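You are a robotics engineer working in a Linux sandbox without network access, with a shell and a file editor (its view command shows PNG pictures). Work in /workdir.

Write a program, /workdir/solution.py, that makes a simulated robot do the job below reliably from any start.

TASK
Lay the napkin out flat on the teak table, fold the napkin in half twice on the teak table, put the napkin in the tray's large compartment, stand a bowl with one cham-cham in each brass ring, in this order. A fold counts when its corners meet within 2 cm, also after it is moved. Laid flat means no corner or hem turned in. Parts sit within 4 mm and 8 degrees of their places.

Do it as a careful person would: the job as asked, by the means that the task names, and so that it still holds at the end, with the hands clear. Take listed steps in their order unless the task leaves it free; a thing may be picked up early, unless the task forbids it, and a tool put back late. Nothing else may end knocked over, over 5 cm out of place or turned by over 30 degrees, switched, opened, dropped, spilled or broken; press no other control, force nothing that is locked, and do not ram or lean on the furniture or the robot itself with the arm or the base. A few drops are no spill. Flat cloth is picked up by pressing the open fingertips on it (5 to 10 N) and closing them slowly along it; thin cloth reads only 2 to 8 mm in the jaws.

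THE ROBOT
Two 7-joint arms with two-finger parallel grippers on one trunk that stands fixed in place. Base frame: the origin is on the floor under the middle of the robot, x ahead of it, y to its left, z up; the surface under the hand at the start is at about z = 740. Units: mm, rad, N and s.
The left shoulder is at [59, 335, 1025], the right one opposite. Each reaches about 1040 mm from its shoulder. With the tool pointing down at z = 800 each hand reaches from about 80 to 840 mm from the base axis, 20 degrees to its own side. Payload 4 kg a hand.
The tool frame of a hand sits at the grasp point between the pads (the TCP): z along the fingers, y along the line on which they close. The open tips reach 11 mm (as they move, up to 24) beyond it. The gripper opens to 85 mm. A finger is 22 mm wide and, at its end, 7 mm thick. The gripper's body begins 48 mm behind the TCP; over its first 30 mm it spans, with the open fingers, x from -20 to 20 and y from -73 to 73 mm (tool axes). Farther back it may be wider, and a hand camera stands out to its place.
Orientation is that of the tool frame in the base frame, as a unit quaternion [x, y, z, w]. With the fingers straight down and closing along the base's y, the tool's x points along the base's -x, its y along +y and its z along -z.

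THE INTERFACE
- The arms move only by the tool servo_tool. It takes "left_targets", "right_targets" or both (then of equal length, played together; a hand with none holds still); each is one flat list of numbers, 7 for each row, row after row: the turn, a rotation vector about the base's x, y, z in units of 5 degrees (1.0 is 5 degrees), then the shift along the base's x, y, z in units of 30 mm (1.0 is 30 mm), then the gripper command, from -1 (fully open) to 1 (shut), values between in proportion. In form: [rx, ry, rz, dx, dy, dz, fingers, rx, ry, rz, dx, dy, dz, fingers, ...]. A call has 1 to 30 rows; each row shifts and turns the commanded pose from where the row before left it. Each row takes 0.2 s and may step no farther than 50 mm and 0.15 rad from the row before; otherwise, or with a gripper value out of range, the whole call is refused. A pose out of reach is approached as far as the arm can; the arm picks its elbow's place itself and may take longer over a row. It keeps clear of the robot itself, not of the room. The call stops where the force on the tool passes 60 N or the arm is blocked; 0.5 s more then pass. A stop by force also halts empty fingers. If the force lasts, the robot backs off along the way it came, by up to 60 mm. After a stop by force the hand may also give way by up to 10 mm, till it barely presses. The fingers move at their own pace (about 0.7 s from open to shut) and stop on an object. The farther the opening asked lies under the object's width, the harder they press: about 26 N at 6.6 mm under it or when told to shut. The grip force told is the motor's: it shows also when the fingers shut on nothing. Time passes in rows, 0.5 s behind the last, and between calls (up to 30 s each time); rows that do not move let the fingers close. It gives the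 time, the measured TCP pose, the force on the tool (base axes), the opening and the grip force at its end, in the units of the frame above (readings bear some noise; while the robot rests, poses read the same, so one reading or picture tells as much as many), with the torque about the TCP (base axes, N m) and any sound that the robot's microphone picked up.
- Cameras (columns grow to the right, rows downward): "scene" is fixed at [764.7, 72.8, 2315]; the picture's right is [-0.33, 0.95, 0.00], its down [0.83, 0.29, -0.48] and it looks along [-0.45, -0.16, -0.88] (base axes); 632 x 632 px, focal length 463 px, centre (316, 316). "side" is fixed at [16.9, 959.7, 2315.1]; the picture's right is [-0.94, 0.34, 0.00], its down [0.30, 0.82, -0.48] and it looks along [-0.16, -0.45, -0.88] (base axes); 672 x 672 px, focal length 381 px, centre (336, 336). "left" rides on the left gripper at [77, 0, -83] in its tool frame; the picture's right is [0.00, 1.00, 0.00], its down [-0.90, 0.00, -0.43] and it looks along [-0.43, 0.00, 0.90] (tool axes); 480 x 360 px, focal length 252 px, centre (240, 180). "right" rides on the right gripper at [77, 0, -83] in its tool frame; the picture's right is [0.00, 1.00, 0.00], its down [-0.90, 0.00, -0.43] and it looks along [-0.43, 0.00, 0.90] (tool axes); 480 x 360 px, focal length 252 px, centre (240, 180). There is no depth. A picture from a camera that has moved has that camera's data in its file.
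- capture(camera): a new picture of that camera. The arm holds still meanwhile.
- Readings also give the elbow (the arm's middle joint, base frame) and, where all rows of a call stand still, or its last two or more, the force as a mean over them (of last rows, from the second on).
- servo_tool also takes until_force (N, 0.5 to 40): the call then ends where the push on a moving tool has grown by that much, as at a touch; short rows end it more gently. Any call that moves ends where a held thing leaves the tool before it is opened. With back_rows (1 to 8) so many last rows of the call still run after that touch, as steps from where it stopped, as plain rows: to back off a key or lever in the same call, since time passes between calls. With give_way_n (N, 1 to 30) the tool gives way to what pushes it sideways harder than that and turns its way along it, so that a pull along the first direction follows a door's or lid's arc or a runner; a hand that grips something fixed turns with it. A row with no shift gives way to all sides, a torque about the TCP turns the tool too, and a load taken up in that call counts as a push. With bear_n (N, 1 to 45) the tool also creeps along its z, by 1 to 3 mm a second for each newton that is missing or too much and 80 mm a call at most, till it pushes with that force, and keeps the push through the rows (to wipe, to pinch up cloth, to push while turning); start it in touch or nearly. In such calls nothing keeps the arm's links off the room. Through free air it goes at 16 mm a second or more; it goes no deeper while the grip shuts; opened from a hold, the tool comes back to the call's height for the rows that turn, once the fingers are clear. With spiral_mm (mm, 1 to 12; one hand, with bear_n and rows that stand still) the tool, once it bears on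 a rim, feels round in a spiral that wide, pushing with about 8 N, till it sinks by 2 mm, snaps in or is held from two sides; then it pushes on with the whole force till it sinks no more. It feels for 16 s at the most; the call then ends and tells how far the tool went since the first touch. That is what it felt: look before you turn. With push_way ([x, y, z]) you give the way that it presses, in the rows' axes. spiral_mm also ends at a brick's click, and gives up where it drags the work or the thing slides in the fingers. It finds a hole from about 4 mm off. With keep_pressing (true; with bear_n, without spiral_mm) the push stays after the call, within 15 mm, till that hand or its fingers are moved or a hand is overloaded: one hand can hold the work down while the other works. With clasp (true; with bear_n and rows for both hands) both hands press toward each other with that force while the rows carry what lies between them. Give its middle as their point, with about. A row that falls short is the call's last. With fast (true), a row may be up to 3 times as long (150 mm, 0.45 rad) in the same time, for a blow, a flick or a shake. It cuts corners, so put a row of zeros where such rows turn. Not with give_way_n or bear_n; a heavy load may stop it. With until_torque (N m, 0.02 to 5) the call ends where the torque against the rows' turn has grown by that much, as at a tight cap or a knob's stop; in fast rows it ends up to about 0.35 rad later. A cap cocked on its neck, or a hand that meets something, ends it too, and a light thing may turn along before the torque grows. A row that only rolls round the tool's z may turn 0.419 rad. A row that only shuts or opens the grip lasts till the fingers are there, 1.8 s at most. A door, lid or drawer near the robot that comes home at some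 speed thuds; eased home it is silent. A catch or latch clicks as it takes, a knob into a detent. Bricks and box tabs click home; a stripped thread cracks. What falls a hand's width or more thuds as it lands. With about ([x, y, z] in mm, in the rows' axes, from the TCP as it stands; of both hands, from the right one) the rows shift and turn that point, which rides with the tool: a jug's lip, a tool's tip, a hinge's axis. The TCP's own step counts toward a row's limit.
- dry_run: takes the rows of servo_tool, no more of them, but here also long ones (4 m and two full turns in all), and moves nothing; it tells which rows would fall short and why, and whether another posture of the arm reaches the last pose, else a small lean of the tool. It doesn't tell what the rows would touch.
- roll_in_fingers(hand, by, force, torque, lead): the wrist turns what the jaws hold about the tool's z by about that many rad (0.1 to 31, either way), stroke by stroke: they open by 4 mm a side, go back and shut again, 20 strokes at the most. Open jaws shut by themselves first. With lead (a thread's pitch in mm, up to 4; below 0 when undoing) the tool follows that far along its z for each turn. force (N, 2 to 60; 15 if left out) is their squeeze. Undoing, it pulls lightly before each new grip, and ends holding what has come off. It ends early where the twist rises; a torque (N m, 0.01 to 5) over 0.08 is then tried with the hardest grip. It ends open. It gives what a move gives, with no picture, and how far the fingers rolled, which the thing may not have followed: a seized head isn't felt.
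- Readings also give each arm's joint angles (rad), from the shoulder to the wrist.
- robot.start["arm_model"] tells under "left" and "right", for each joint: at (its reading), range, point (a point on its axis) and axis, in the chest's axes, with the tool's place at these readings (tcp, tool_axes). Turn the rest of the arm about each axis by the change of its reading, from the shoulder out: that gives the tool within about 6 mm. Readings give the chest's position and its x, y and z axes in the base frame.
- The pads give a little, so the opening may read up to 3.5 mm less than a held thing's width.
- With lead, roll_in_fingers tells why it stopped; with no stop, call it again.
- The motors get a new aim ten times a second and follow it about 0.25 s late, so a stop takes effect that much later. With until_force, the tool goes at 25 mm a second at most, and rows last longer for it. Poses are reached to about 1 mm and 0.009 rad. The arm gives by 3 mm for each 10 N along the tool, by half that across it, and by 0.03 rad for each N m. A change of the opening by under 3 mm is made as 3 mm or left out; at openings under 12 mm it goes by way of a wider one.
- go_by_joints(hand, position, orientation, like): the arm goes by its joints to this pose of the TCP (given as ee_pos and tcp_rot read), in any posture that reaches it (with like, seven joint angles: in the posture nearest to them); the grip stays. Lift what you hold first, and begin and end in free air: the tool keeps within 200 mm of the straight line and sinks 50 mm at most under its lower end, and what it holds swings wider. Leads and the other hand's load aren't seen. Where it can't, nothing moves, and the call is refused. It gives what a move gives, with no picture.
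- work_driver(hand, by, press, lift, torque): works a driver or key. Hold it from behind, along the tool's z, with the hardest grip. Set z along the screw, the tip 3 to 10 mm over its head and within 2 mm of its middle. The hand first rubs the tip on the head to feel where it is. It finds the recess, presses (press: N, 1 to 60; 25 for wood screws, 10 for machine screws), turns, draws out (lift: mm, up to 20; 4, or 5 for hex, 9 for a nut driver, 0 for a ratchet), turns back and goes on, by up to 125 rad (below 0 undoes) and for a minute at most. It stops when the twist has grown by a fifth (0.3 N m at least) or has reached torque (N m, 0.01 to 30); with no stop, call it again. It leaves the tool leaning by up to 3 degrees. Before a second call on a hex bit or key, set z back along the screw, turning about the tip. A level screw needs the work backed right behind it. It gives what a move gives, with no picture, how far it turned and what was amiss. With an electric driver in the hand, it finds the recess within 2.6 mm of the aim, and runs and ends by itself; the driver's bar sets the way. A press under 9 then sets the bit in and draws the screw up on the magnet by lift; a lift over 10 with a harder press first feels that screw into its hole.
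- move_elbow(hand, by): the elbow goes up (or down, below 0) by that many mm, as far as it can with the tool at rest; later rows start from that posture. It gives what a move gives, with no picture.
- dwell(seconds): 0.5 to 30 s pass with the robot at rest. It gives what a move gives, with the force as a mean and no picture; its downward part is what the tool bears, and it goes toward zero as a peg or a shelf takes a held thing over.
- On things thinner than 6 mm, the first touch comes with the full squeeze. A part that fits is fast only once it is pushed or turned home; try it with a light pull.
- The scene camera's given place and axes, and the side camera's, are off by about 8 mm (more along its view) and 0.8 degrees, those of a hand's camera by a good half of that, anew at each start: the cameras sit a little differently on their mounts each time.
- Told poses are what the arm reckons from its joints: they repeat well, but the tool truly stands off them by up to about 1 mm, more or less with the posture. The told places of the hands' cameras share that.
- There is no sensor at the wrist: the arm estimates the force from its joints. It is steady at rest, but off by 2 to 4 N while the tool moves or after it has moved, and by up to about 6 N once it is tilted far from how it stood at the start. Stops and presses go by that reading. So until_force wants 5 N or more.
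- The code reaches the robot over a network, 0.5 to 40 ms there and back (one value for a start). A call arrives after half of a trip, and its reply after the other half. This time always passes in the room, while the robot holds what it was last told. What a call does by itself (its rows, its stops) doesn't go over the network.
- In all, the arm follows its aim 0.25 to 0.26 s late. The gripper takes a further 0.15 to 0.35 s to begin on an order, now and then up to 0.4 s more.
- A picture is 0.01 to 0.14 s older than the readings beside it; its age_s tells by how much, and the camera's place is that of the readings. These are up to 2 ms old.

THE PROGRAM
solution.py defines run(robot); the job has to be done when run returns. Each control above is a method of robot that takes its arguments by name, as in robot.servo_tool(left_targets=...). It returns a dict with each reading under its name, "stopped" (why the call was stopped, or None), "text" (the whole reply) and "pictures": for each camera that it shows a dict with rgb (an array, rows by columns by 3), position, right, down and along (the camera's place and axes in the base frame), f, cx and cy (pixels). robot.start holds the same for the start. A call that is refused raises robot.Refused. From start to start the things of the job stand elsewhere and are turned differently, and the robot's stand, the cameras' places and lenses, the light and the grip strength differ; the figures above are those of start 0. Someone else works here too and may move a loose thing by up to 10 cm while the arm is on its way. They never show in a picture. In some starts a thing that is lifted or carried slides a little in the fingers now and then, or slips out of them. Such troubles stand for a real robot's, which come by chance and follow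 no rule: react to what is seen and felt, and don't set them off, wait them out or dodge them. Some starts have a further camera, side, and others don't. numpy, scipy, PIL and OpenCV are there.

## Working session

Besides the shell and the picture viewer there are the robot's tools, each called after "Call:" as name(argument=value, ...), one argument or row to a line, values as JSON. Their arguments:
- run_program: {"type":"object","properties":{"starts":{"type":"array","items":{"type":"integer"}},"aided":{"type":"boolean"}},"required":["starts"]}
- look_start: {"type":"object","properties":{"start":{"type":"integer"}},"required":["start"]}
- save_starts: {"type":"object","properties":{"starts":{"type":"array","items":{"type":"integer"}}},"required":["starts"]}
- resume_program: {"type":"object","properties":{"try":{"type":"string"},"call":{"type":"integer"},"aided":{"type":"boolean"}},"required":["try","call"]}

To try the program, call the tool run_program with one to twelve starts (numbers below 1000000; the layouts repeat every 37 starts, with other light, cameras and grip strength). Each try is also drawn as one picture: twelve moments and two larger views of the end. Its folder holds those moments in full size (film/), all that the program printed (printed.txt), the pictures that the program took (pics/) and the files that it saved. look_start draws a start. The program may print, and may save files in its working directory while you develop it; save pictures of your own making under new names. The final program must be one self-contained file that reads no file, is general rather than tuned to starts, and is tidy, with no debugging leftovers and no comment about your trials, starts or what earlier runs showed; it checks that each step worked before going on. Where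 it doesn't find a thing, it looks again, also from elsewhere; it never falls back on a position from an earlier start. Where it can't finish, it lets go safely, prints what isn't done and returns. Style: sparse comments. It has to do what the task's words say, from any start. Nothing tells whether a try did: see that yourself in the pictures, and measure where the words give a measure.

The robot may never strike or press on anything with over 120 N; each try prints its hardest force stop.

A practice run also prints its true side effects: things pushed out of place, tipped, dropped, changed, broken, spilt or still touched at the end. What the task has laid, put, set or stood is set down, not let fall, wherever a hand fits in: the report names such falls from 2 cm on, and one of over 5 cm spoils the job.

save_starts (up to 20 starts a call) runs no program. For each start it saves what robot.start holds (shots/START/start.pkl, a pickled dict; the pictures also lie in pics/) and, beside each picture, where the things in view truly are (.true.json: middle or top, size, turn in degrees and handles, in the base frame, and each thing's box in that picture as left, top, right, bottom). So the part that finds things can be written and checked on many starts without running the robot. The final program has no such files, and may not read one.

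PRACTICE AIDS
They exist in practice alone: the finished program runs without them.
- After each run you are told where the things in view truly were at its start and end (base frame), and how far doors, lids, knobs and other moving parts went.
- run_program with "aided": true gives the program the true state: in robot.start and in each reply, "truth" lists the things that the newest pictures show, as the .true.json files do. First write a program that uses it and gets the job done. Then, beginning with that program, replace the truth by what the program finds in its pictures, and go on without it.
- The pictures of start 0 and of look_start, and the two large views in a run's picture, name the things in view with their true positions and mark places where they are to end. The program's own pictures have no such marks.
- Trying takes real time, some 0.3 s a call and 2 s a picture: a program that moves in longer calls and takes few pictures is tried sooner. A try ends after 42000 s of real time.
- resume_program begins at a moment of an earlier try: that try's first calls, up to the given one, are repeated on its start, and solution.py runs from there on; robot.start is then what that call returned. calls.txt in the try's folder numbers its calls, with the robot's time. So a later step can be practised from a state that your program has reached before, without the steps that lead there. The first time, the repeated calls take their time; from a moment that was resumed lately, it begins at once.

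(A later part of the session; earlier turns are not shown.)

```bash
cd /workdir && cat dev/p3.py
```

```text
# ---------------------------------------------------------------- the table

class Scene:
    """What was last seen on the teak table."""

    def __init__(self, arms):
        self.arms = arms
        self.table = self.tray = self.plate = self.napkin = None
        self.bowls, self.shots, self.serving = [], [], False

    def look_pair(self, centre, spread, distance):
        self.arms.travel({hand: view(hand, np.array([centre[0], centre[1] + spread * side, TABLE]), distance, 90 * side)
                          for hand, side in SIDE.items()})
        return [self.arms.look(hand) for hand in HANDS]

    def look_at(self, hand, at, distance, yaw=None):
        """A plan of the level of this point, from a camera above it."""
        if yaw is None:
            yaw = nearest(yaws(hand, at, self.arms.pose[hand][3], 10), self.arms.pose[hand][3])
        self.arms.travel({hand: view(hand, at, distance, yaw)})
        return Plan([self.arms.look(hand)], at[2], at, 0.5 * distance, distance / 300)

    def look_wide(self, centre):
        self.shots += self.look_pair((np.clip(centre[0] - 60, 450, 640), np.clip(centre[1], -280, 330)), 300, 500)

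    def find_top(self):
        """Looks down from above the table's middle, as far as that is known, until the middle stays where it is."""
        first = [Shot(self.arms.robot.start['pictures'][hand], self.arms.offsets[hand]) for hand in HANDS]
        aim = None
        for blind in ((600, 0), (600, -250), (600, 300), (450, 0)):
            self.table = find_table(Plan(self.shots + first, TABLE, (600, 0), (500, 900), 4))
            centre = blind if self.table is None else self.table.mean(0)
            if aim is not None and norm(np.subtract(centre, aim)) < 90:
                return
            aim = centre
            self.look_wide(aim)
        if self.table is None:
            raise Trouble('the teak table cannot be found')

    def survey(self):
        self.shots = []
        for shift in ((0, 0), (-120, 50), (120, -50)):
            if self.table is None:
                self.find_top()
            else:
                self.look_wide(self.table.mean(0) + shift)
            self.arms.wall = self.table[1, 0] + 5
            near = self.table.mean(0) - (70, 0) + shift if self.napkin is None or any(shift) else self.napkin
            self.shots += self.look_pair(near, 95, 340)
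            missing = self.take_stock()
            if not missing:
                return
        raise Trouble(f'{missing} cannot be found')

    def take_stock(self):
        """Finds the things in the survey's shots; tells what is missing."""
        area = self.table.mean(0), (self.table[1] - self.table[0]) / 2 + 30, 1.5
        plan = Plan(self.shots, TRAY_RIM, *area)
        tray, plates = find_tray(plan, inside(self.table, plan.xy, 20)), find_dishes(plan, PLATE_RADIUS, inside(self.table, plan.xy, 30))
        if tray is None or not plates:
            return 'the tray' if plates else 'the plate'
        self.tray, self.plate = tray, plates[0]
        plan = Plan(self.shots, TABLE + BOWL_HEIGHT, *area)
        bowls = find_dishes(plan, BOWL_RADIUS, inside(self.table, plan.xy, 15) & ~plan.within(self.plate, 90))
        bowls = [bowl for bowl in bowls if self.serving or not inside(tray, bowl)]
        if len(bowls) < 2:
            return 'a bowl'
        self.bowls = bowls[:2]
        plan = Plan(self.shots, CLOTH, *area)
        try:
            self.napkin = Cloth(plan, self.off_dishes(plan)).centre
        except Trouble:
            return 'the napkin'

    def dishes(self):
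        return [(self.plate, PLATE_RADIUS)] + [(bowl, BOWL_RADIUS) for bowl in self.bowls]

    def off_dishes(self, plan):
        return np.all([inside(self.table, plan.xy, -20)] + [~plan.within(c, radius + 6) for c, radius in self.dishes()], 0)

    def disturbed(self, shots, cloth):
        """Whether a dish or the tray shows where there was none."""
        for z, radius, known in ((PLATE_RIM, PLATE_RADIUS, [self.plate]), (TABLE + BOWL_HEIGHT, BOWL_RADIUS, self.bowls)):
            plan = Plan(shots, z, self.napkin, 300, 1.5)
            allowed = inside(self.table, plan.xy, 20) & ~inside(self.tray, plan.xy) & (cloth.plan.at(cloth.mask, plan.xy) < 0.5)
            found = find_dishes(plan, radius, allowed & (radius == PLATE_RADIUS or ~plan.within(self.plate, 90)))
            if any(norm(nearest(known, centre) - centre) > 25 for centre in found):
                return True
        return (plan.teal & inside(self.table, plan.xy) & ~inside(self.tray, plan.xy, -25)).sum() * plan.scale ** 2 > 1500

    def look_at_napkin(self, shots=None):
        for distance in (340, 340, 440, 520, 340):
            if distance > 500:
                self.survey()
            shots = shots or self.look_pair(self.napkin, 0.28 * distance, distance)
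            with contextlib.suppress(Trouble):
                plan = Plan(shots, CLOTH, self.napkin, 260, 1.0)
                cloth = Cloth(plan, self.off_dishes(plan))
                self.napkin = cloth.centre
                if cloth.whole:
                    if self.disturbed(shots, cloth):
                        self.survey()
                    return cloth
            shots = None
        raise Trouble('the napkin cannot be seen whole')

    def floor(self, xy):
        if inside(self.tray, xy):
            return TRAY_FLOOR
        return PLATE_FLOOR if norm(xy - self.plate) < PLATE_RADIUS - 10 else TABLE

    def free(self, xy, margin):
        """Whether a place is this far from the table's edges, the dishes and the tray's walls."""
        low, high = self.tray
        compartment = np.array([(high[0] - TRAY_SIZE[1], low[1]), high])
        return (inside(self.table, xy, margin) and all(norm(xy - centre) > radius + margin for centre, radius in self.dishes())
                and (not inside(self.tray, xy, -margin) or inside(compartment, xy, margin + 6)))

    def free_spot(self, bowl, hands, near, leftmost=-np.inf):
        """The free place nearest to a point where these hands can stand and take this bowl."""
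        spots = np.mgrid[tuple(slice(low + 65, high - 65, 10) for low, high in self.table.T)].reshape(2, -1).T
        good = ~inside(self.tray, spots, -70) & (spots[:, 1] > leftmost)
        others = [dish for dish in self.dishes() if norm(dish[0] - bowl) > 30]
        for centre, radius in others + ([] if inside(self.tray, self.napkin) else [(self.napkin, 130)]):
            good &= np.linalg.norm(spots - centre, axis=1) > radius + BOWL_RADIUS + 25
        for hand in hands:
            good &= abs(np.linalg.norm(spots - SHOULDER[hand][:2], axis=1) - 485) < 205
        if not good.any():
            raise Trouble('there is no free place for a bowl')
        return nearest(spots[good], near)


def inside(box, xy, margin=0):
    return ((xy > box[0] + margin) & (xy < box[1] - margin)).all(-1)


def nearer_hand(xy):
    return 'left' if xy[1] > 0 else 'right'


# ---------------------------------------------------------------- bowls and sweets

class Server:
    """Moves the dishes and the cham-chams."""

    def __init__(self, scene):
        self.scene, self.arms = scene, scene.arms
        self.rings, self.taken_from = [], {}

    def find_bowl(self, hand, index, yaw=None):
        """Looks into a bowl and notes its place; tells how many cham-chams it holds."""
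        bowls = self.scene.bowls
        for distance in (210, 380, 210):
            rim = self.scene.floor(bowls[index]) + BOWL_HEIGHT
            plan = self.scene.look_at(hand, np.append(bowls[index], rim), distance, yaw)
            found = find_dishes(plan, BOWL_RADIUS, ~plan.within(bowls[1 - index], 50) & ~plan.within(self.scene.plate, 70))
            if found:
                moved, bowls[index] = norm(found[0] - bowls[index]), found[0]
                if moved < 25 and distance < 300:
                    plan = Plan(plan.shots, rim - 14, found[0], 60, 0.8)
                    return len(find_sweets(plan, plan.within(found[0], 19)))
        raise Trouble('a bowl is not where it was')

    def find_loose_sweet(self):
        """The hand for a cham-cham that is in no bowl, its centre and its heading."""
        scene = self.scene

        def loose(plan):
            allowed = [inside(scene.table, plan.xy)] + [~plan.within(bowl, BOWL_RADIUS + 8) for bowl in scene.bowls]
            return find_sweets(plan, np.all(allowed, 0))

        def places():
            yield scene.plate
            scene.survey()
            plan = Plan(scene.shots, TABLE + 12, scene.table.mean(0), (scene.table[1] - scene.table[0]) / 2, 1.5)
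            yield from (centre for centre, _ in loose(plan))
            yield from (scene.plate, *scene.bowls, (scene.plate + np.mean(scene.bowls, 0)) / 2)

        for place in places():
            hand = nearer_hand(place + (0, 100))
            for distance in (270, 190, 190):
                found = loose(scene.look_at(hand, np.append(place, scene.floor(place) + SWEET_HEIGHT / 2), distance))
                if not found:
                    break
                centre, along = min(found, key=lambda sweet: norm(sweet[0] - place))
                if distance < 200 and norm(centre - place) < 15:
                    return hand, centre, along
                place = centre
        raise Trouble('no loose cham-cham can be found')

    def take(self, hand, grip, squeezed, thickness):
        """Comes down round a thing, grips it and lifts it just clear of the dishes."""
        arms = self.arms
        above = leaned(hand, changed(grip, z=TABLE + 65))
        arms.move({hand: above}, {hand: changed(grip, z=grip[2] + 22), 'step': 22}, {hand: grip, 'step': 11})
        self.taken_from[hand] = grip
        arms.move({hand: changed(grip, width=squeezed), 'rows': 3}, rest=2)
        if abs(arms.width(hand) - thickness) > 4:
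            raise Trouble('the grip missed')
        lift = TABLE + CARRY - self.scene.floor(grip[:2])
        arms.move({hand: changed(grip, z=grip[2] + lift, width=squeezed), 'step': 14})

    def carry(self, hand, to):
        arms = self.arms
        thickness = arms.width(hand)
        arms.move(*(dict(leg, step=32) for leg in arms.route(arms.pose, {hand: to})), rest=2)
        if arms.width(hand) < thickness - 2:
            raise Trouble('a thing has slipped out')

    def set_down(self, hand, at):
        held = self.arms.pose[hand][6]
        self.arms.move({hand: changed(at, z=at[2] + 7, width=held), 'step': 14},
                       {hand: changed(at, width=held), 'step': 4}, rest=2)
        self.taken_from.pop(hand, None)
        self.arms.move({hand: at, 'rows': 3}, {}, {hand: changed(at, z=at[2] + 30), 'step': 15})

    def put_back(self):
        """Returns whatever a hand still holds to where it came from."""
        for hand, grip in list(self.taken_from.items()):
            del self.taken_from[hand]
            held = self.arms.pose[hand]
            if self.arms.width(hand) > held[6] + 1.5:
                height = grip[2] + TABLE + CARRY - self.scene.floor(grip[:2])
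                self.arms.move({hand: changed(held, z=height), 'step': 14})
                self.carry(hand, changed(grip, z=height, width=held[6]))
                self.set_down(hand, grip)

    def fill(self, index):
        """Sees to it that a bowl holds a cham-cham."""
        scene, arms = self.scene, self.arms
        if self.find_bowl(nearer_hand(scene.bowls[index]), index):
            return
        hand, centre, along = self.find_loose_sweet()
        bowl = scene.bowls[index]
        yaw = nearest(yaws(hand, centre, along, 180), arms.pose[hand][3])
        grip = leaned(hand, pose(centre, scene.floor(centre) + 5, yaw, 40), most=16)
        arms.travel({hand: changed(grip, z=CLEAR)})
        self.take(hand, grip, SWEET_WIDTH - 3, SWEET_WIDTH)
        yaw = nearest(yaws(hand, bowl, yaw, 10), yaw)
        self.carry(hand, leaned(hand, changed(arms.pose[hand], bowl + 45 * way(yaw) - centre) + (0, 0, 0, yaw - grip[3], 0, 0, 0)))
        plan = Plan([arms.look(hand)], scene.floor(bowl) + BOWL_HEIGHT, bowl, 90, 0.8)
        found = find_dishes(plan, BOWL_RADIUS, plan.within(bowl, 40))
        if not found:
            raise Trouble('a bowl is not where it was')
        scene.bowls[index] = found[0]
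        down = leaned(hand, pose(found[0], scene.floor(bowl) + 9.5, yaw, 34), most=16)
        self.carry(hand, changed(down, z=arms.pose[hand][2], width=arms.pose[hand][6]))
        self.set_down(hand, down)
        if not self.find_bowl(hand, index):
            raise Trouble('the cham-cham is not in the bowl')

    def bowl_grips(self, hand, index, goal):
        """Poses for taking a bowl and for standing it at the goal, leaning alike so that it stays level."""
        scene = self.scene
        others = [dish for k, dish in enumerate(scene.dishes()) if k != index + 1]

        def options(place, lean):
            for yaw in yaws(hand, place, 0, 15):
                grip = pose(place, scene.floor(place) + 15, yaw, OPEN, lean * way(yaw))
                fingers = [place + side * 46 * way(yaw + 90) for side in (1, -1)]
                free = all(norm(finger - centre) > radius + 13 for finger in fingers for centre, radius in others)
                across = not inside(scene.tray, place) or abs(way(yaw)[0]) > 0.6
                if free and across and reaches(hand, grip) and reaches(hand, changed(grip, z=grip[2] + CARRY)):
                    yield grip

        for lean in sorted(range(-15, 16, 3), key=abs):
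            pairs = list(itertools.product(options(scene.bowls[index], lean), options(goal, lean)))
            if pairs:
                return min(pairs, key=lambda pair: abs(pair[0][3] - pair[1][3]) + 0.3 * abs(pair[1][3] - 160 * SIDE[hand]))

    def held_at(self, hand):
        """How far the rim of the held bowl lies ahead of the fingertips, or None where it does not show."""
        p = self.arms.pose[hand]
        plan = Plan([self.arms.look(hand, past_fingers=True)], TABLE + CARRY + BOWL_HEIGHT, p, 60, 0.5)
        seen = plan.peaks(plan.ovals(BOWL_RADIUS, BOWL_RADIUS)[0] * plan.within(p[:2], 16), 0.3, 50)
        return (seen[0] - p[:2]) @ way(p[3]) if seen else None

    def move_bowl(self, hand, index, goal, ring=None):
        scene, arms = self.scene, self.arms
        grips = self.bowl_grips(hand, index, goal)
        if grips:
            sweets = self.find_bowl(hand, index, grips[0][3])
            grips = self.bowl_grips(hand, index, goal)
        if not grips:
            raise Trouble('a bowl cannot be gripped')
        grip, down = grips
        arms.travel({hand: changed(grip, z=CLEAR)})
        self.take(hand, grip, 68, 2 * BOWL_RADIUS)
        held, before = changed(down, z=arms.pose[hand][2], width=68), self.held_at(hand)
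        if ring is not None:
            self.carry(hand, leaned(hand, changed(held, 50 * way(held[3]))))
            found = find_rings(Plan([arms.look(hand)], RING_TOP, goal, 85, 0.5))
            if not found or norm(nearest(found, goal) - goal) > 30:
< truncated lines 296-298 >
...goal - held[:2]))
        after = self.held_at(hand)
        slide = 0 if after is None else after - np.clip(before or 0, -5, 5)
        self.set_down(hand, changed(down, goal - slide * way(held[3]) - down[:2]))
        scene.bowls[index] = goal
        if self.find_bowl(hand, index, down[3]) < sweets:
            raise Trouble('a cham-cham has left its bowl')

    def find_places(self):
        """Notes the rings; one that a bowl hides is taken to be where it was, unless the tray has moved."""
        scene = self.scene
        middle = np.array([scene.tray[0, 0] + 55, scene.tray[:, 1].mean(), RING_TOP])
        hand = nearer_hand(middle)
        for yaw in (90, 270, 180):
            self.arms.travel({hand: view(hand, middle, 300, yaw * SIDE[hand])})
            rings = find_rings(Plan([self.arms.look(hand)], RING_TOP, middle, (110, 130), 0.6))
            for bowl in scene.bowls:
                if inside(scene.tray, bowl) and all(norm(bowl - ring) > 50 for ring in rings):
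                    rings.append(nearest([ring for ring in self.rings if norm(ring - bowl) < 25] or [bowl], bowl))
            if len(rings) == 2:
                self.rings = sorted(rings, key=lambda ring: ring[1])
                return
        raise Trouble('the rings cannot be found')

    def stand(self, index, ring):
        """Takes a bowl to a ring, by way of the table where no hand reaches both, until it sits in its middle."""
        scene = self.scene
        for _ in range(4):
            bowl, goal = scene.bowls[index], self.rings[ring]
            hands = [hand for hand in (nearer_hand(goal), OTHER[nearer_hand(goal)]) if self.bowl_grips(hand, index, goal)]
            if not hands:
                self.move_bowl(nearer_hand(bowl), index, scene.free_spot(bowl, HANDS, (bowl + goal) / 2))
                continue
            self.move_bowl(hands[0], index, goal, ring)
            if norm(scene.bowls[index] - self.rings[ring]) < 3.2:
                return
        raise Trouble('a bowl does not sit in its ring')

    def serve(self):
        scene = self.scene
        scene.survey()
        for index in (0, 1):
            self.fill(index)
        self.find_places()
        scene.serving = True
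        order = min(((0, 1), (1, 0)), key=lambda order: sum(
            np.sqrt(norm(scene.bowls[index] - ring)) for index, ring in zip(order, self.rings)))
        for ring, index in enumerate(order):
            if norm(scene.bowls[index] - self.rings[ring]) > 3.2:
                self.stand(index, ring)
        for ring, index in enumerate(order):
            sweets = self.find_bowl(nearer_hand(self.rings[ring]), index)
            if sweets != 1 or norm(scene.bowls[index] - self.rings[ring]) > 6:
                raise Trouble('a ring is not served')

    def push_plate(self, by):
        """Slides the plate to the left with shut fingers."""
        hand = 'left'
        plan = self.scene.look_at(hand, np.append(self.scene.plate, PLATE_RIM), 300, 180)
        found = find_dishes(plan, PLATE_RADIUS)
        if not found or norm(found[0] - self.scene.plate) > 15:
            raise Trouble('the plate is not where it was')
        start = leaned(hand, pose(found[0] - (0, PLATE_RADIUS + 17), TABLE + 7, 180, 0))
        end = leaned(hand, changed(start, (0, by + 9)))
        self.arms.travel({hand: changed(start, z=CLEAR)})
        self.arms.move({hand: changed(start, z=TABLE + 35)}, {hand: start, 'step': 14}, {hand: end, 'step': 5}, {},
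                       {hand: changed(end, (0, -8)), 'step': 8})
        self.scene.plate = found[0] + (0, by)
```

```bash
cd /workdir
grep -H '^real' runs/065*/log.txt | sed 's/runs.065_start//;s/.log.txt//' | tr '\n' ' '; echo; for s in 593 596 598 601 605 609 612 614 615 618 622; do echo $s $(grep -E 'GRIP' runs/065_start$s/log.txt) $(grep -A6 GRIP runs/065_start$s/log.txt | grep chang); done; cat dev/f2.py; cat dev/caps.py; cat dev/sum.py
```

```text
593:real 4360 596:real 2086 598:real 3627 601:real 3630 605:real 2008 609:real 3359 612:real 4495 614:real 2916 615:real 2288 618:real 3426 622:real 2397 626:real 516 
593 GRIP left [466.6 -8.3 750.4 179.1 55. -0.9 46. ] RESULT chang [[6, 26, -211], [9, 14, -209], [18, 4, -205], [22, 29, -196]] [2.1, 84.7]
596 GRIP left [372.8 -65.5 749.2 182.4 45. 1.9 46. ] RESULT chang [[9, 12, -206], [0, 44, -195], [-10, 32, -200], [4, 16, -203]] [2.0, 85.1]
598 GRIP left [ 419.9 -155.8 749.2 181.5 45. 1.2 46. ] RESULT chang [[8, 2, -207], [17, 32, -195], [3, 33, -208], [3, 11, -209]] [1.9, 85.2]
601 GRIP right [ 345.3 46.9 750.4 -183.6 54.9 -3.4 46. ] RESULT chang [[-28, 36, -216], [0, 4, -199], [39, 36, -200], [-5, 38, -206]] [85.1, 1.2]
605 GRIP right [ 458.5 288.1 750.4 -178.6 55. 1.4 46. ] RESULT chang [[23, 20, -204], [33, 40, -192], [30, 41, -203], [19, 32, -203]] [85.0, 2.2]
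609 GRIP left [458.2 -25.7 750.4 181.3 55. 1.2 46. ] RESULT chang [[9, 16, -211], [20, -8, -209], [27, -28, -193], [14, 26, -203]] [2.1, 85.1]
612 GRIP left [ 355.3 -118.3 749.2 178.6 45. -1.1 46. ] RESULT chang [[1, -5, -209], [14, -3, -197], [15, 6, -197], [10, 6, -208]] [2.9, 85.1]
614 GRIP right [ 510.9 -148.9 749.2 -180.8 45. -0.6 46. ] RESULT chang [[-5, -15, -209], [6, -17, -201], [5, 6, -207], [0, 6, -206]] [84.8, 2.5]
615 GRIP right [ 462.7 198.5 750.4 -178.7 55. 1.2 46. ] RESULT chang [[21, 21, -205], [20, 45, -192], [18, 44, -206], [21, 27, -204]] [84.7, 2.1]
618 GRIP left [343.9 -16.2 749.2 182.6 45. 2. 46. ] RESULT chang [[15, 36, -206], [17, 5, -208], [28, 0, -195], [25, 53, -192]] [1.9, 85.1]
622 GRIP left [ 465.3 -110.7 749.2 181.6 45. 1.3 46. ] RESULT chang [[6, 18, -210], [2, 57, -196], [-2, 38, -210], [-5, 21, -207]] [1.7, 85.1]
import sys,glob,pickle,cv2,numpy as np
sys.path.insert(0,'/workdir/dev')
from caps import sheet,label
# f2.py cols size what runs... : crops round the napkin after the step named what (regex)
import re
cols,size,what=int(sys.argv[1]),int(sys.argv[2]),sys.argv[3];ims=[]
for r in sorted(sum([glob.glob(a) for a in sys.argv[4:]],[])):
    for f in sorted(glob.glob(r+'/cloth_*.pkl')):
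        d=pickle.load(open(f,'rb'))
        if not re.search(what,d['after']): continue
        im=d['rgb'].astype('f');im=np.ascontiguousarray((255*np.clip(im/np.percentile(im,99),0,1)**.9).astype('u1'))
        lo,hi=d['outline'].min(0),d['outline'].max(0);c=(lo+hi)/2-d['origin'];h=max(135,(hi-lo).max()/2+12);k=size/(2*h)
        im=cv2.warpAffine(im,np.array([[k,0,size/2-k*c[1]],[0,k,size/2-k*c[0]]]),(size,size),flags=cv2.INTER_CUBIC)
        px=lambda p:tuple(int(round(v)) for v in ((np.array(p[:2])-d['origin']-c)*k+size/2)[::-1])
        m=''
        if d['truth']:
            q=np.array(d['truth'][0]['own_corners'])
            for i,p in enumerate(q): cv2.circle(im,px(p),3,[(255,0,0),(0,200,0),(0,0,255),(255,0,255)][i],-1)
            m=' %d'%max(np.linalg.norm(a-b) for a in q for b in q)
        ims.append(label(im,f.split('/')[1].replace('_start','/')+' '+d['after'][-12:]+m))
sheet(ims,cols)
import sys,pickle,glob,os,cv2,numpy as np
def load(f):
    d=pickle.load(open(f,'rb'));h=os.path.basename(f).split('_')[2].split('.')[0];return d,h,d['pictures'][h]
def sheet(ims,cols,out='dev/t.png'):
    H=max(i.shape[0] for i in ims);W=max(i.shape[1] for i in ims);o=[]
    for i in ims:
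        if i.ndim==2:i=np.dstack([i]*3)
        c=np.zeros((H,W,3),np.uint8);c[:i.shape[0],:i.shape[1]]=i;o.append(c)
    while len(o)%cols:o.append(np.zeros_like(o[0]))
    cv2.imwrite(out,np.vstack([np.hstack(o[i:i+cols]) for i in range(0,len(o),cols)])[...,::-1])
def label(im,t):
    im=np.ascontiguousarray(im).copy();cv2.putText(im,t,(3,14),0,.5,(255,255,0),1);return im
if __name__=='__main__':
    cols,sc=int(sys.argv[1]),float(sys.argv[2]);ims=[]
    for f in sys.argv[3:]:
        d,h,p=load(f);im=cv2.resize(p['rgb'],None,fx=sc,fy=sc,interpolation=cv2.INTER_AREA if sc<1 else cv2.INTER_CUBIC)
        ims.append(label(im,f.split('start')[1].split('/')[0]+' '+os.path.basename(f)[4:-4]))
    sheet(ims,cols)
import sys,glob,re
for r in sorted(sum([glob.glob(a) for a in sys.argv[1:]],[])):
    L=open(r+'/log.txt').read().split('\n');o=[];act='';c=''
    for l in L:
        m=re.match(r' ?> (pull_apart|spread|toss|fold_first|fold_second|stow|scrape|unfold)\b.*?(-?\d*)$',l)
        if m and not l.startswith('  '): act=m[1].replace('fold_','')[:6]+(m[2] if m[1]=='spread' else '')
        if 'TROUBLE' in l and not act.endswith('!'): act+='!'
        m=re.search(r'= cloth .*area ([\d.]+) \w+ flat (\w+) rect \[ *([\d.]+) +([\d.]+)',l)
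        if m: c=m
        m=re.search(r'= TRUE \[\[.*\]\] ([\d.]+) ([\d.]+) meet (.*)',l)
        if m:
            q=eval(m[3]);s=f'{act} {m[1]}'
            if act[:5]=='first': s+=f' {sorted(q)[:2]} r{float(c[3]):.0f}x{float(c[4]):.0f} a{c[1]}'
            elif act[:4] in('seco','stow'): s+=f' max{max(q)} r{float(c[3]):.0f}x{float(c[4]):.0f}'
            elif c[2]=='True': s+='F'
            if act: o.append(s)
    print(r[5:],' | '.join(o).replace(', ',','),[l for l in L if l.startswith('real') or 'Error' in l])
```

```bash
cd /workdir && cut -c1-220 runs/065_start626/log.txt | head -50; grep -n -A22 '> stow' runs/065_start615/log.txt | cut -c1-200 | grep -v 'cap_' | head -50
```

```text
> survey
 #1 servo 3.7 l [ 477.2  367.  1145.1] F[ 0.5 -0.6  0.1] w85.2/0.1 r [ 477.8 -356.  1145.5] F[ 0.2  0.7 -0.9] w85.2/0.0  
 #2 cap_000_left_survey.pkl
 #3 cap_001_right_survey.pkl
 #4 servo 6.4 l [469.6 164.1 984.9] F[ 0.7  0.9 -1.1] w85.2/0.1 r [ 469.8 -148.4  984.8] F[-0.9  0.2  0.5] w85.2/0.1  
 #5 cap_002_left_survey.pkl
 #6 cap_003_right_survey.pkl
= table [ 250.  -469.5  830.   485.5] tray [ 284.5 -400.5  589.  -195. ] plate [538.  211.5] bowls [298.  184.5] [356.5 351. ] napkin [374.  -30.4]
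= TRUE {'teal tray': [[433.0, -300.0]], 'sweets plate': [[538.0, 212.0]], 'steel katori bowl': [[353.0, 350.0], [295.0, 183.0]]}
> move_bowl left 0 [315.  215.5]
 > find_bowl left 0 165.0
  #7 servo 10.8 l [249.7 193.4 888.7] F[-0.3  0.8  0.1] w85.2/0.0 r [ 299.1 -619.7 1041.1] F[0.6 0.5 0. ] w85.2/0.1  
  #8 cap_004_left_find_bowl.pkl
 = bowl [295.9 183.8] 0 rings TRUE [[353.0, 350.0, 754.0], [295.0, 183.0, 754.0]]
 #9 servo 12.1 l [296.4 184.3 851.1] F[ 0.6  0.1 -1.7] w85.2/0.2 r [ 300.4 -620.  1042. ] F[-0.4 -0.8 -0.7] w85.2/0.0  
 #10 servo 13.7 l [295.2 183.8 766.5] F[ 1.   0.8 -0.7] w85.2/0.0  
 #11 servo 15.2 l [295.9 183.2 772.4] F[ 1.  -0.4 -0.4] w68.4/0.0  
 TROUBLE the grip missed
> put_back
> let_go
#12 servo 17.3 l [295.8 183.5 771.2] F[ 0.4 -0.9 -0.2] w80.3/0.1  
> serve
 > survey
  #13 servo 18.3 l [295.8 183.3 853.9] F[ 1.2  0.2 -0.8] w80.3/0.0 r [ 300.6 -619.9 1041. ] F[-0.5  0.6 -1.2] w85.2/0.1  
  #14 servo 21.4 l [ 478.6  369.1 1144.9] F[-0.9  0.3 -0.5] w83.2/0.2 r [ 480.4 -353.4 1144.5] F[-0.1 -0.4 -0.6] w85.2/0.1  
  #15 cap_005_left_survey.pkl
  #16 cap_006_right_survey.pkl
  #17 servo 24.1 l [373.  125.8 984.6] F[ 0.6 -1.3 -0.2] w83.2/0.0 r [ 373.3 -187.2  984.5] F[-0.3  0.4  0. ] w85.2/0.0  
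  #18 cap_007_left_survey.pkl
  #19 cap_008_right_survey.pkl
 = table [ 250.  -469.5  830.   485.5] tray [ 283.  -400.5  590.5 -192. ] plate [538. 213.] bowls [365.5 202.5] [356.5 351. ] napkin [377.7 -30.6]
 = TRUE {'teal tray': [[433.0, -300.0]], 'sweets plate': [[538.0, 212.0]], 'steel katori bowl': [[353.0, 350.0], [364.0, 204.0]]}
 > fill 0
  > find_bowl left 0
   #20 servo 28.4 l [366.5 263.9 883. ] F[ 0.8 -1.2  0.9] w83.2/0.1 r [ 299.4 -620.2 1041.5] F[ 0.7 -0.4 -0.4] w85.2/0.0  
   #21 cap_009_left_find_bowl.pkl
  = bowl [364.1 203.9] 0 rings TRUE [[353.0, 350.0, 754.0], [364.0, 204.0, 754.0]]
  > find_loose_sweet
   #22 servo 30.5 l [538.  273.9 930. ] F[-0.6 -0.8  0. ] w83.2/0.0 r [ 299.5 -619.8 1041.6] F[ 0.5 -0.6 -0.7] w85.2/0.0  
   #23 cap_010_left_find_loose_sweet.pkl
   #24 servo 32.3 l [525.3 297.9 850.8] F[-0.8 -0.1 -0.1] w83.2/0.0 r [ 301.1 -619.6 1041.3] F[ 0.3 -0.7 -0.3] w85.2/0.0  
   #25 servo 33.4 l [525.5 297.8 849.8] F[-0.8  0.4  0.2] w83.2/0.0 r [ 299.6 -619.8 1041.3] F[ 1.2 -0.4 -0.4] w85.2/0.1  
   #26 cap_011_left_find_loose_sweet.pkl
  = ('left', array([524.8, 235.8]), np.int64(30))
  #27 servo 34.5 l [525.6 298.  851.1] F[-0.8 -0.5 -1. ] w83.2/0.0 r [ 299.6 -619.8 1041.2] F[ 1.1 -0.4 -0.5] w85.2/0.0  
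  #28 servo 37.0 l [525.1 235.3 863.3] F[ 0.3 -0.4 -0.5] w40.4/0.1 r [ 299.6 -619.8 1041.2] F[ 0.7 -0.3 -0.1] w85.2/0.1  
  #29 servo 38.6 l [524.3 235.7 771.9] F[ 0.6  0.1 -2.4] w40.4/0.1  
  #30 servo 40.9 l [524.8 235.6 774. ] F[-0.2 -1.3  0.4] w24.1/9.7  
  #31 servo 42.0 l [524.8 235.5 807.4] F[0.4 1.2 1.8] w24.1/9.9  
  #32 servo 43.8 l [402.9 226.9 806.9] F[ 0.5 -0.2 -1.1] w24.1/9.2  
103:> stow
104- #71 servo 137.3 l [ 299.6  620.1 1041.7] F[ 0.2 -3.1 -0.1] w84.7/0.1 r [558.1 103.4 862.1] F[ 0.7 -0.4  0.9] w40.1/0.0  
105- > pinch {'right': array([ 556.3,  104.8,  741.9, -135.3,   -4.9,    5. ,   40. ])} {'right': array([-0.7,  0.7])}
106-  #72 servo 138.7 r [558.4 102.3 789.7] F[ 0.6 -0.2  1.5] w40.1/0.0  
107-  #73 servo 140.2 r [558.9 102.8 764.9] F[-0.6 -2.1  6.3] w40.5/0.0  
108-  #74 servo 143.0 r [545.5 117.1 765.4] F[ 2.8 -1.6  5.5] w11.2/20.4  
109-  #75 servo 144.2 r [545.5 117.1 765.4] F[ 2.8 -1.6  5.6] w11.2/21.5  
110-  #76 servo 145.3 r [545.5 117.1 765.4] F[ 2.9 -1.6  5.6] w11.2/21.2  
111-  #77 servo 146.4 r [545.5 117.1 765.4] F[ 2.8 -1.6  5.5] w11.2/21.1  
112-  #78 servo 147.3 r [544.2 117.  770.4] F[ 0.7 -0.2  0.1] w10.8/20.8  
113-  #79 servo 148.3 r [544.5 116.9 787.7] F[ 1.4 -1.4  0.5] w10.8/20.0  
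114- #80 servo 153.8 r [ 626.9 -153.5  779.4] F[ 2.  -0.5  2. ] w2.5/23.1  
115- #81 servo 156.5 r [ 626.7 -193.4  835.4] F[ 0.5 -0.6  1.1] w24.3/0.0  
116-> look_at_napkin
117- #82 servo 157.3 l [ 299.8  620.2 1040.9] F[-2.  -0.8 -1.1] w84.7/0.0 r [ 626.6 -193.   864. ] F[ 0.  -1.4  0.9] w24.3/0.0  
118- #83 servo 161.6 l [635.1  58.  985.4] F[-0.3 -2.  -0.6] w84.7/0.0 r [ 634.6 -254.1  985.3] F[ 1.5 -0.9  1.1] w84.7/0.0  
121-= cloth [619.5 -99.6] area 0.279 True flat False rect [165.2 175.1] quad [[553, -195], [712, -164], [694, -2], [523, -40]] [([555, -193], 0.84, -0.13), ([708, -152], 0.65, 0.66), ([702, -53], 0.24
122-= TRUE [[683, -24, 745], [699, -42, 750], [684, -6, 750], [681, -11, 747]] 0.27 768.0 meet [25, 39, 7, 13, 19, 36]
123:> stow
124- TROUBLE the fingers have no room
125-> put_back
126-> let_go
127-> look_at_napkin
128- #86 servo 163.2 l [619.4  57.3 985.5] F[ 1.3 -0.4 -2. ] w84.7/0.0 r [ 619.2 -256.1  984.7] F[ 0.6 -1.   1.2] w84.7/0.1  
131-= cloth [619.8 -99.7] area 0.278 True flat False rect [165.3 175.3] quad [[553, -196], [713, -162], [692, -2], [523, -41]] [([554, -191], 0.86, -0.11), ([709, -151], 0.6, 0.66), ([701, -54], 0.17,
132-= TRUE [[683, -24, 745], [699, -42, 750], [684, -6, 750], [681, -11, 747]] 0.27 768.0 meet [25, 39, 7, 13, 19, 36]
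133:> stow
134- TROUBLE the fingers have no room
135-> put_back
136-> let_go
137-> look_at_napkin
138- #89 servo 164.8 l [620.   56.5 985.1] F[ 2.1 -1.9 -1.7] w84.7/0.0 r [ 619.3 -256.   984.5] F[ 0.6 -0.9  1.1] w84.7/0.1  
141-= cloth [619.8 -99.7] area 0.278 True flat False rect [163.3 177.4] quad [[554, -197], [714, -161], [690, -3], [523, -41]] [([554, -191], 0.86, -0.11), ([702, -54], 0.21, 0.1), ([686, -6], 0.96, 0
142-= TRUE [[683, -24, 745], [699, -42, 750], [684, -6, 750], [681, -11, 747]] 0.27 768.0 meet [25, 39, 7, 13, 19, 36]
143-> put_back
144-> let_go
145-> serve
146- > survey
147-  #92 servo 169.3 l [ 571.3  555.4 1143.5] F[-1.4  0.  -0.9] w84.7/0.1 r [ 612.4 -155.9 1145.6] F[ 2.5 -2.2  0.8] w84.7/0.1  
150-  #95 servo 173.3 l [619.7  56.3 984.8] F[-1.1 -1.  -0.4] w84.7/0.1 r [ 620.2 -256.   985.1] F[ 0.  -0.8  1.4] w84.7/0.1  
153- = table [ 382.8 -271.9  962.8  683.1] tray [ 432.3 -204.4  738.3    4.1] plate [667.8 493.1] bowls [481.8 598.1] [457.8 463.1] napkin [620.4 -99.5]
154- = TRUE {'teal tray': [[583.0, -100.0]], 'sweets plate': [[669.0, 494.0]], 'steel katori bowl': [[483.0, 599.0], [458.0, 464.0]]}
155- > fill 0
```

```bash
cd /workdir && python3 dev/sum.py 'runs/065*' | cut -c1-330; python3 dev/f2.py 6 330 '^(fold_second|stow)$' 'runs/065*'; for s in 593 596 598 601 605 609 612 614 615 618 622; do echo $s $(grep -A12 '^> stow' runs/065_start$s/log.txt | head -13| grep -oE ' w[0-9.]+/[0-9.]+ *$' | tr -d ' ' | tr '\n' ' '); done
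```

```text
065_start593 pull_a 0.34 | spread-90 0.93 | spread0 0.95 | spread-90 0.79 | spread0 0.99 | spread 1.0F | first 0.5 [6,17] r162x321 a0.526 | second 0.25 max35 r162x165 | stow 0.24 max31 r161x163 ['real 4360']
065_start596 pull_a 0.4 | spread0 0.98F | first 0.5 [12,15] r163x325 a0.525 | second 0.26 max20 r159x166 | stow 0.26 max16 r162x167 ['real 2086']
065_start598 pull_a 0.38 | spread0 0.99 | spread 0.99F | first 0.51 [6,14] r164x328 a0.537 | second 0.27 max26 r168x174 | stow 0.27 max17 r170x170 ['real 3627']
065_start601 pull_a 0.3 | spread-90 0.76 | spread0 0.96 | spread 1.0F | first 0.51 [7,11] r166x324 a0.528 | second 0.27 max89 r169x200 | stow 0.34 max188 r227x306 ['real 3630']
065_start605 pull_a 0.45 | spread0 0.98F | first 0.5 [7,11] r163x322 a0.526 | second 0.26 max19 r161x166 | stow 0.27 max15 r163x169 ['real 2008']
065_start609 pull_a 0.27 | spread-90 0.65 | spread-90 0.79 | spread0 0.97F | first 0.51 [7,18] r162x322 a0.529 | second 0.26 max58 r161x169 | stow 0.26 max16 r162x165 ['real 3359']
065_start612 pull_a 0.42 | spread0 0.94 | spread-90 0.93 | spread0 0.98 | spread 0.98 | spread 0.99F | first 0.51 [4,9] r165x325 a0.536 | second 0.27 max27 r166x168 | stow 0.27 max27 r172x174 ['real 4495']
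065_start614 pull_a 0.35 | spread-90 0.85 | spread0 0.99F | first 0.5 [4,9] r163x318 a0.524 | second 0.27 max22 r163x165 | stow 0.27 max17 r156x173 ['real 2916']
065_start615 pull_a 0.42 | spread0 0.98F | first 0.5 [7,10] r164x319 a0.522 | second 0.26 max15 r160x167 | stow 0.27 max39 r165x175 | stow! 0.27 max39 r165x175 | stow! 0.27 max39 r163x177 ['real 2288']
065_start618 pull_a 0.28 | spread90 0.81 | spread90 0.84 | spread0 0.98F | first 0.5 [1,13] r163x326 a0.536 | second 0.26 max39 r160x172 | stow 0.26 max24 r164x167 ['real 3426']
065_start622 pull_a 0.43 | spread0 0.99F | first 0.5 [8,10] r164x320 a0.523 | second 0.25 max32 r155x167 | stow 0.26 max33 r162x172 ['real 2397']
065_start626  ['real 516']
593 w39.5/0.1 w39.5/0.1 w40.2/0.9 w8.4/31.4 w8.4/31.7 w8.4/31.5 w8.4/31.8 w8.0/29.8 w8.0/29.3 w3.1/14.9 w24.1/0.0
596 w39.6/0.0 w39.6/0.0 w40.5/0.7 w5.9/5.2 w5.9/5.3 w5.9/5.4 w5.9/5.0 w2.4/38.6 w2.4/39.0 w2.4/39.2 w23.5/0.0
598 w39.1/0.1 w39.1/0.1 w40.0/0.9 w5.6/3.5 w5.6/4.0 w5.6/4.1 w5.6/4.1 w3.1/26.8 w3.1/27.3 w3.1/27.0 w24.5/0.1
601 w40.0/0.0 w40.0/0.1 w40.5/1.4 w2.1/43.5 w2.1/43.8 w2.1/43.6 w2.1/43.9 w23.9/0.0 w23.9/0.1 w85.1/0.1
605 w85.3/0.1 w40.0/0.1 w40.0/0.0 w3.2/34.0 w2.9/32.9 w2.9/32.5 w2.9/32.7 w24.1/0.1 w85.3/0.1 w85.3/0.0
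609 w39.6/0.1 w85.1/0.0 w39.6/0.0 w39.6/0.0 w40.5/0.9 w3.2/37.6 w2.8/37.8 w2.8/38.1 w2.8/37.8 w23.9/0.1
612 w39.7/0.2 w40.0/0.1 w40.3/1.4 w3.2/30.7 w2.9/30.4 w2.9/29.7 w2.9/29.3 w24.0/0.1 w24.0/0.0 w85.1/0.0
614 w39.2/0.0 w39.2/0.1 w40.0/0.1 w6.4/15.4 w6.4/15.7 w6.4/16.3 w6.4/16.1 w4.8/12.3 w2.8/19.4 w2.8/19.9 w24.1/0.1
615 w40.1/0.0 w40.1/0.0 w40.5/0.0 w11.2/20.4 w11.2/21.5 w11.2/21.2 w11.2/21.1 w10.8/20.8 w10.8/20.0 w2.5/23.1 w24.3/0.0
618 w39.7/0.1 w39.7/0.0 w40.0/0.4 w3.5/5.3 w3.5/5.0 w3.5/5.1 w3.5/5.5 w2.4/36.1 w2.4/36.1 w2.4/35.8 w24.3/0.1
622 w39.5/0.0 w39.5/0.0 w40.0/0.7 w2.8/43.6 w2.8/43.2 w2.8/43.0 w2.8/43.0 w23.5/0.0 w23.5/0.1 w84.8/0.1
```

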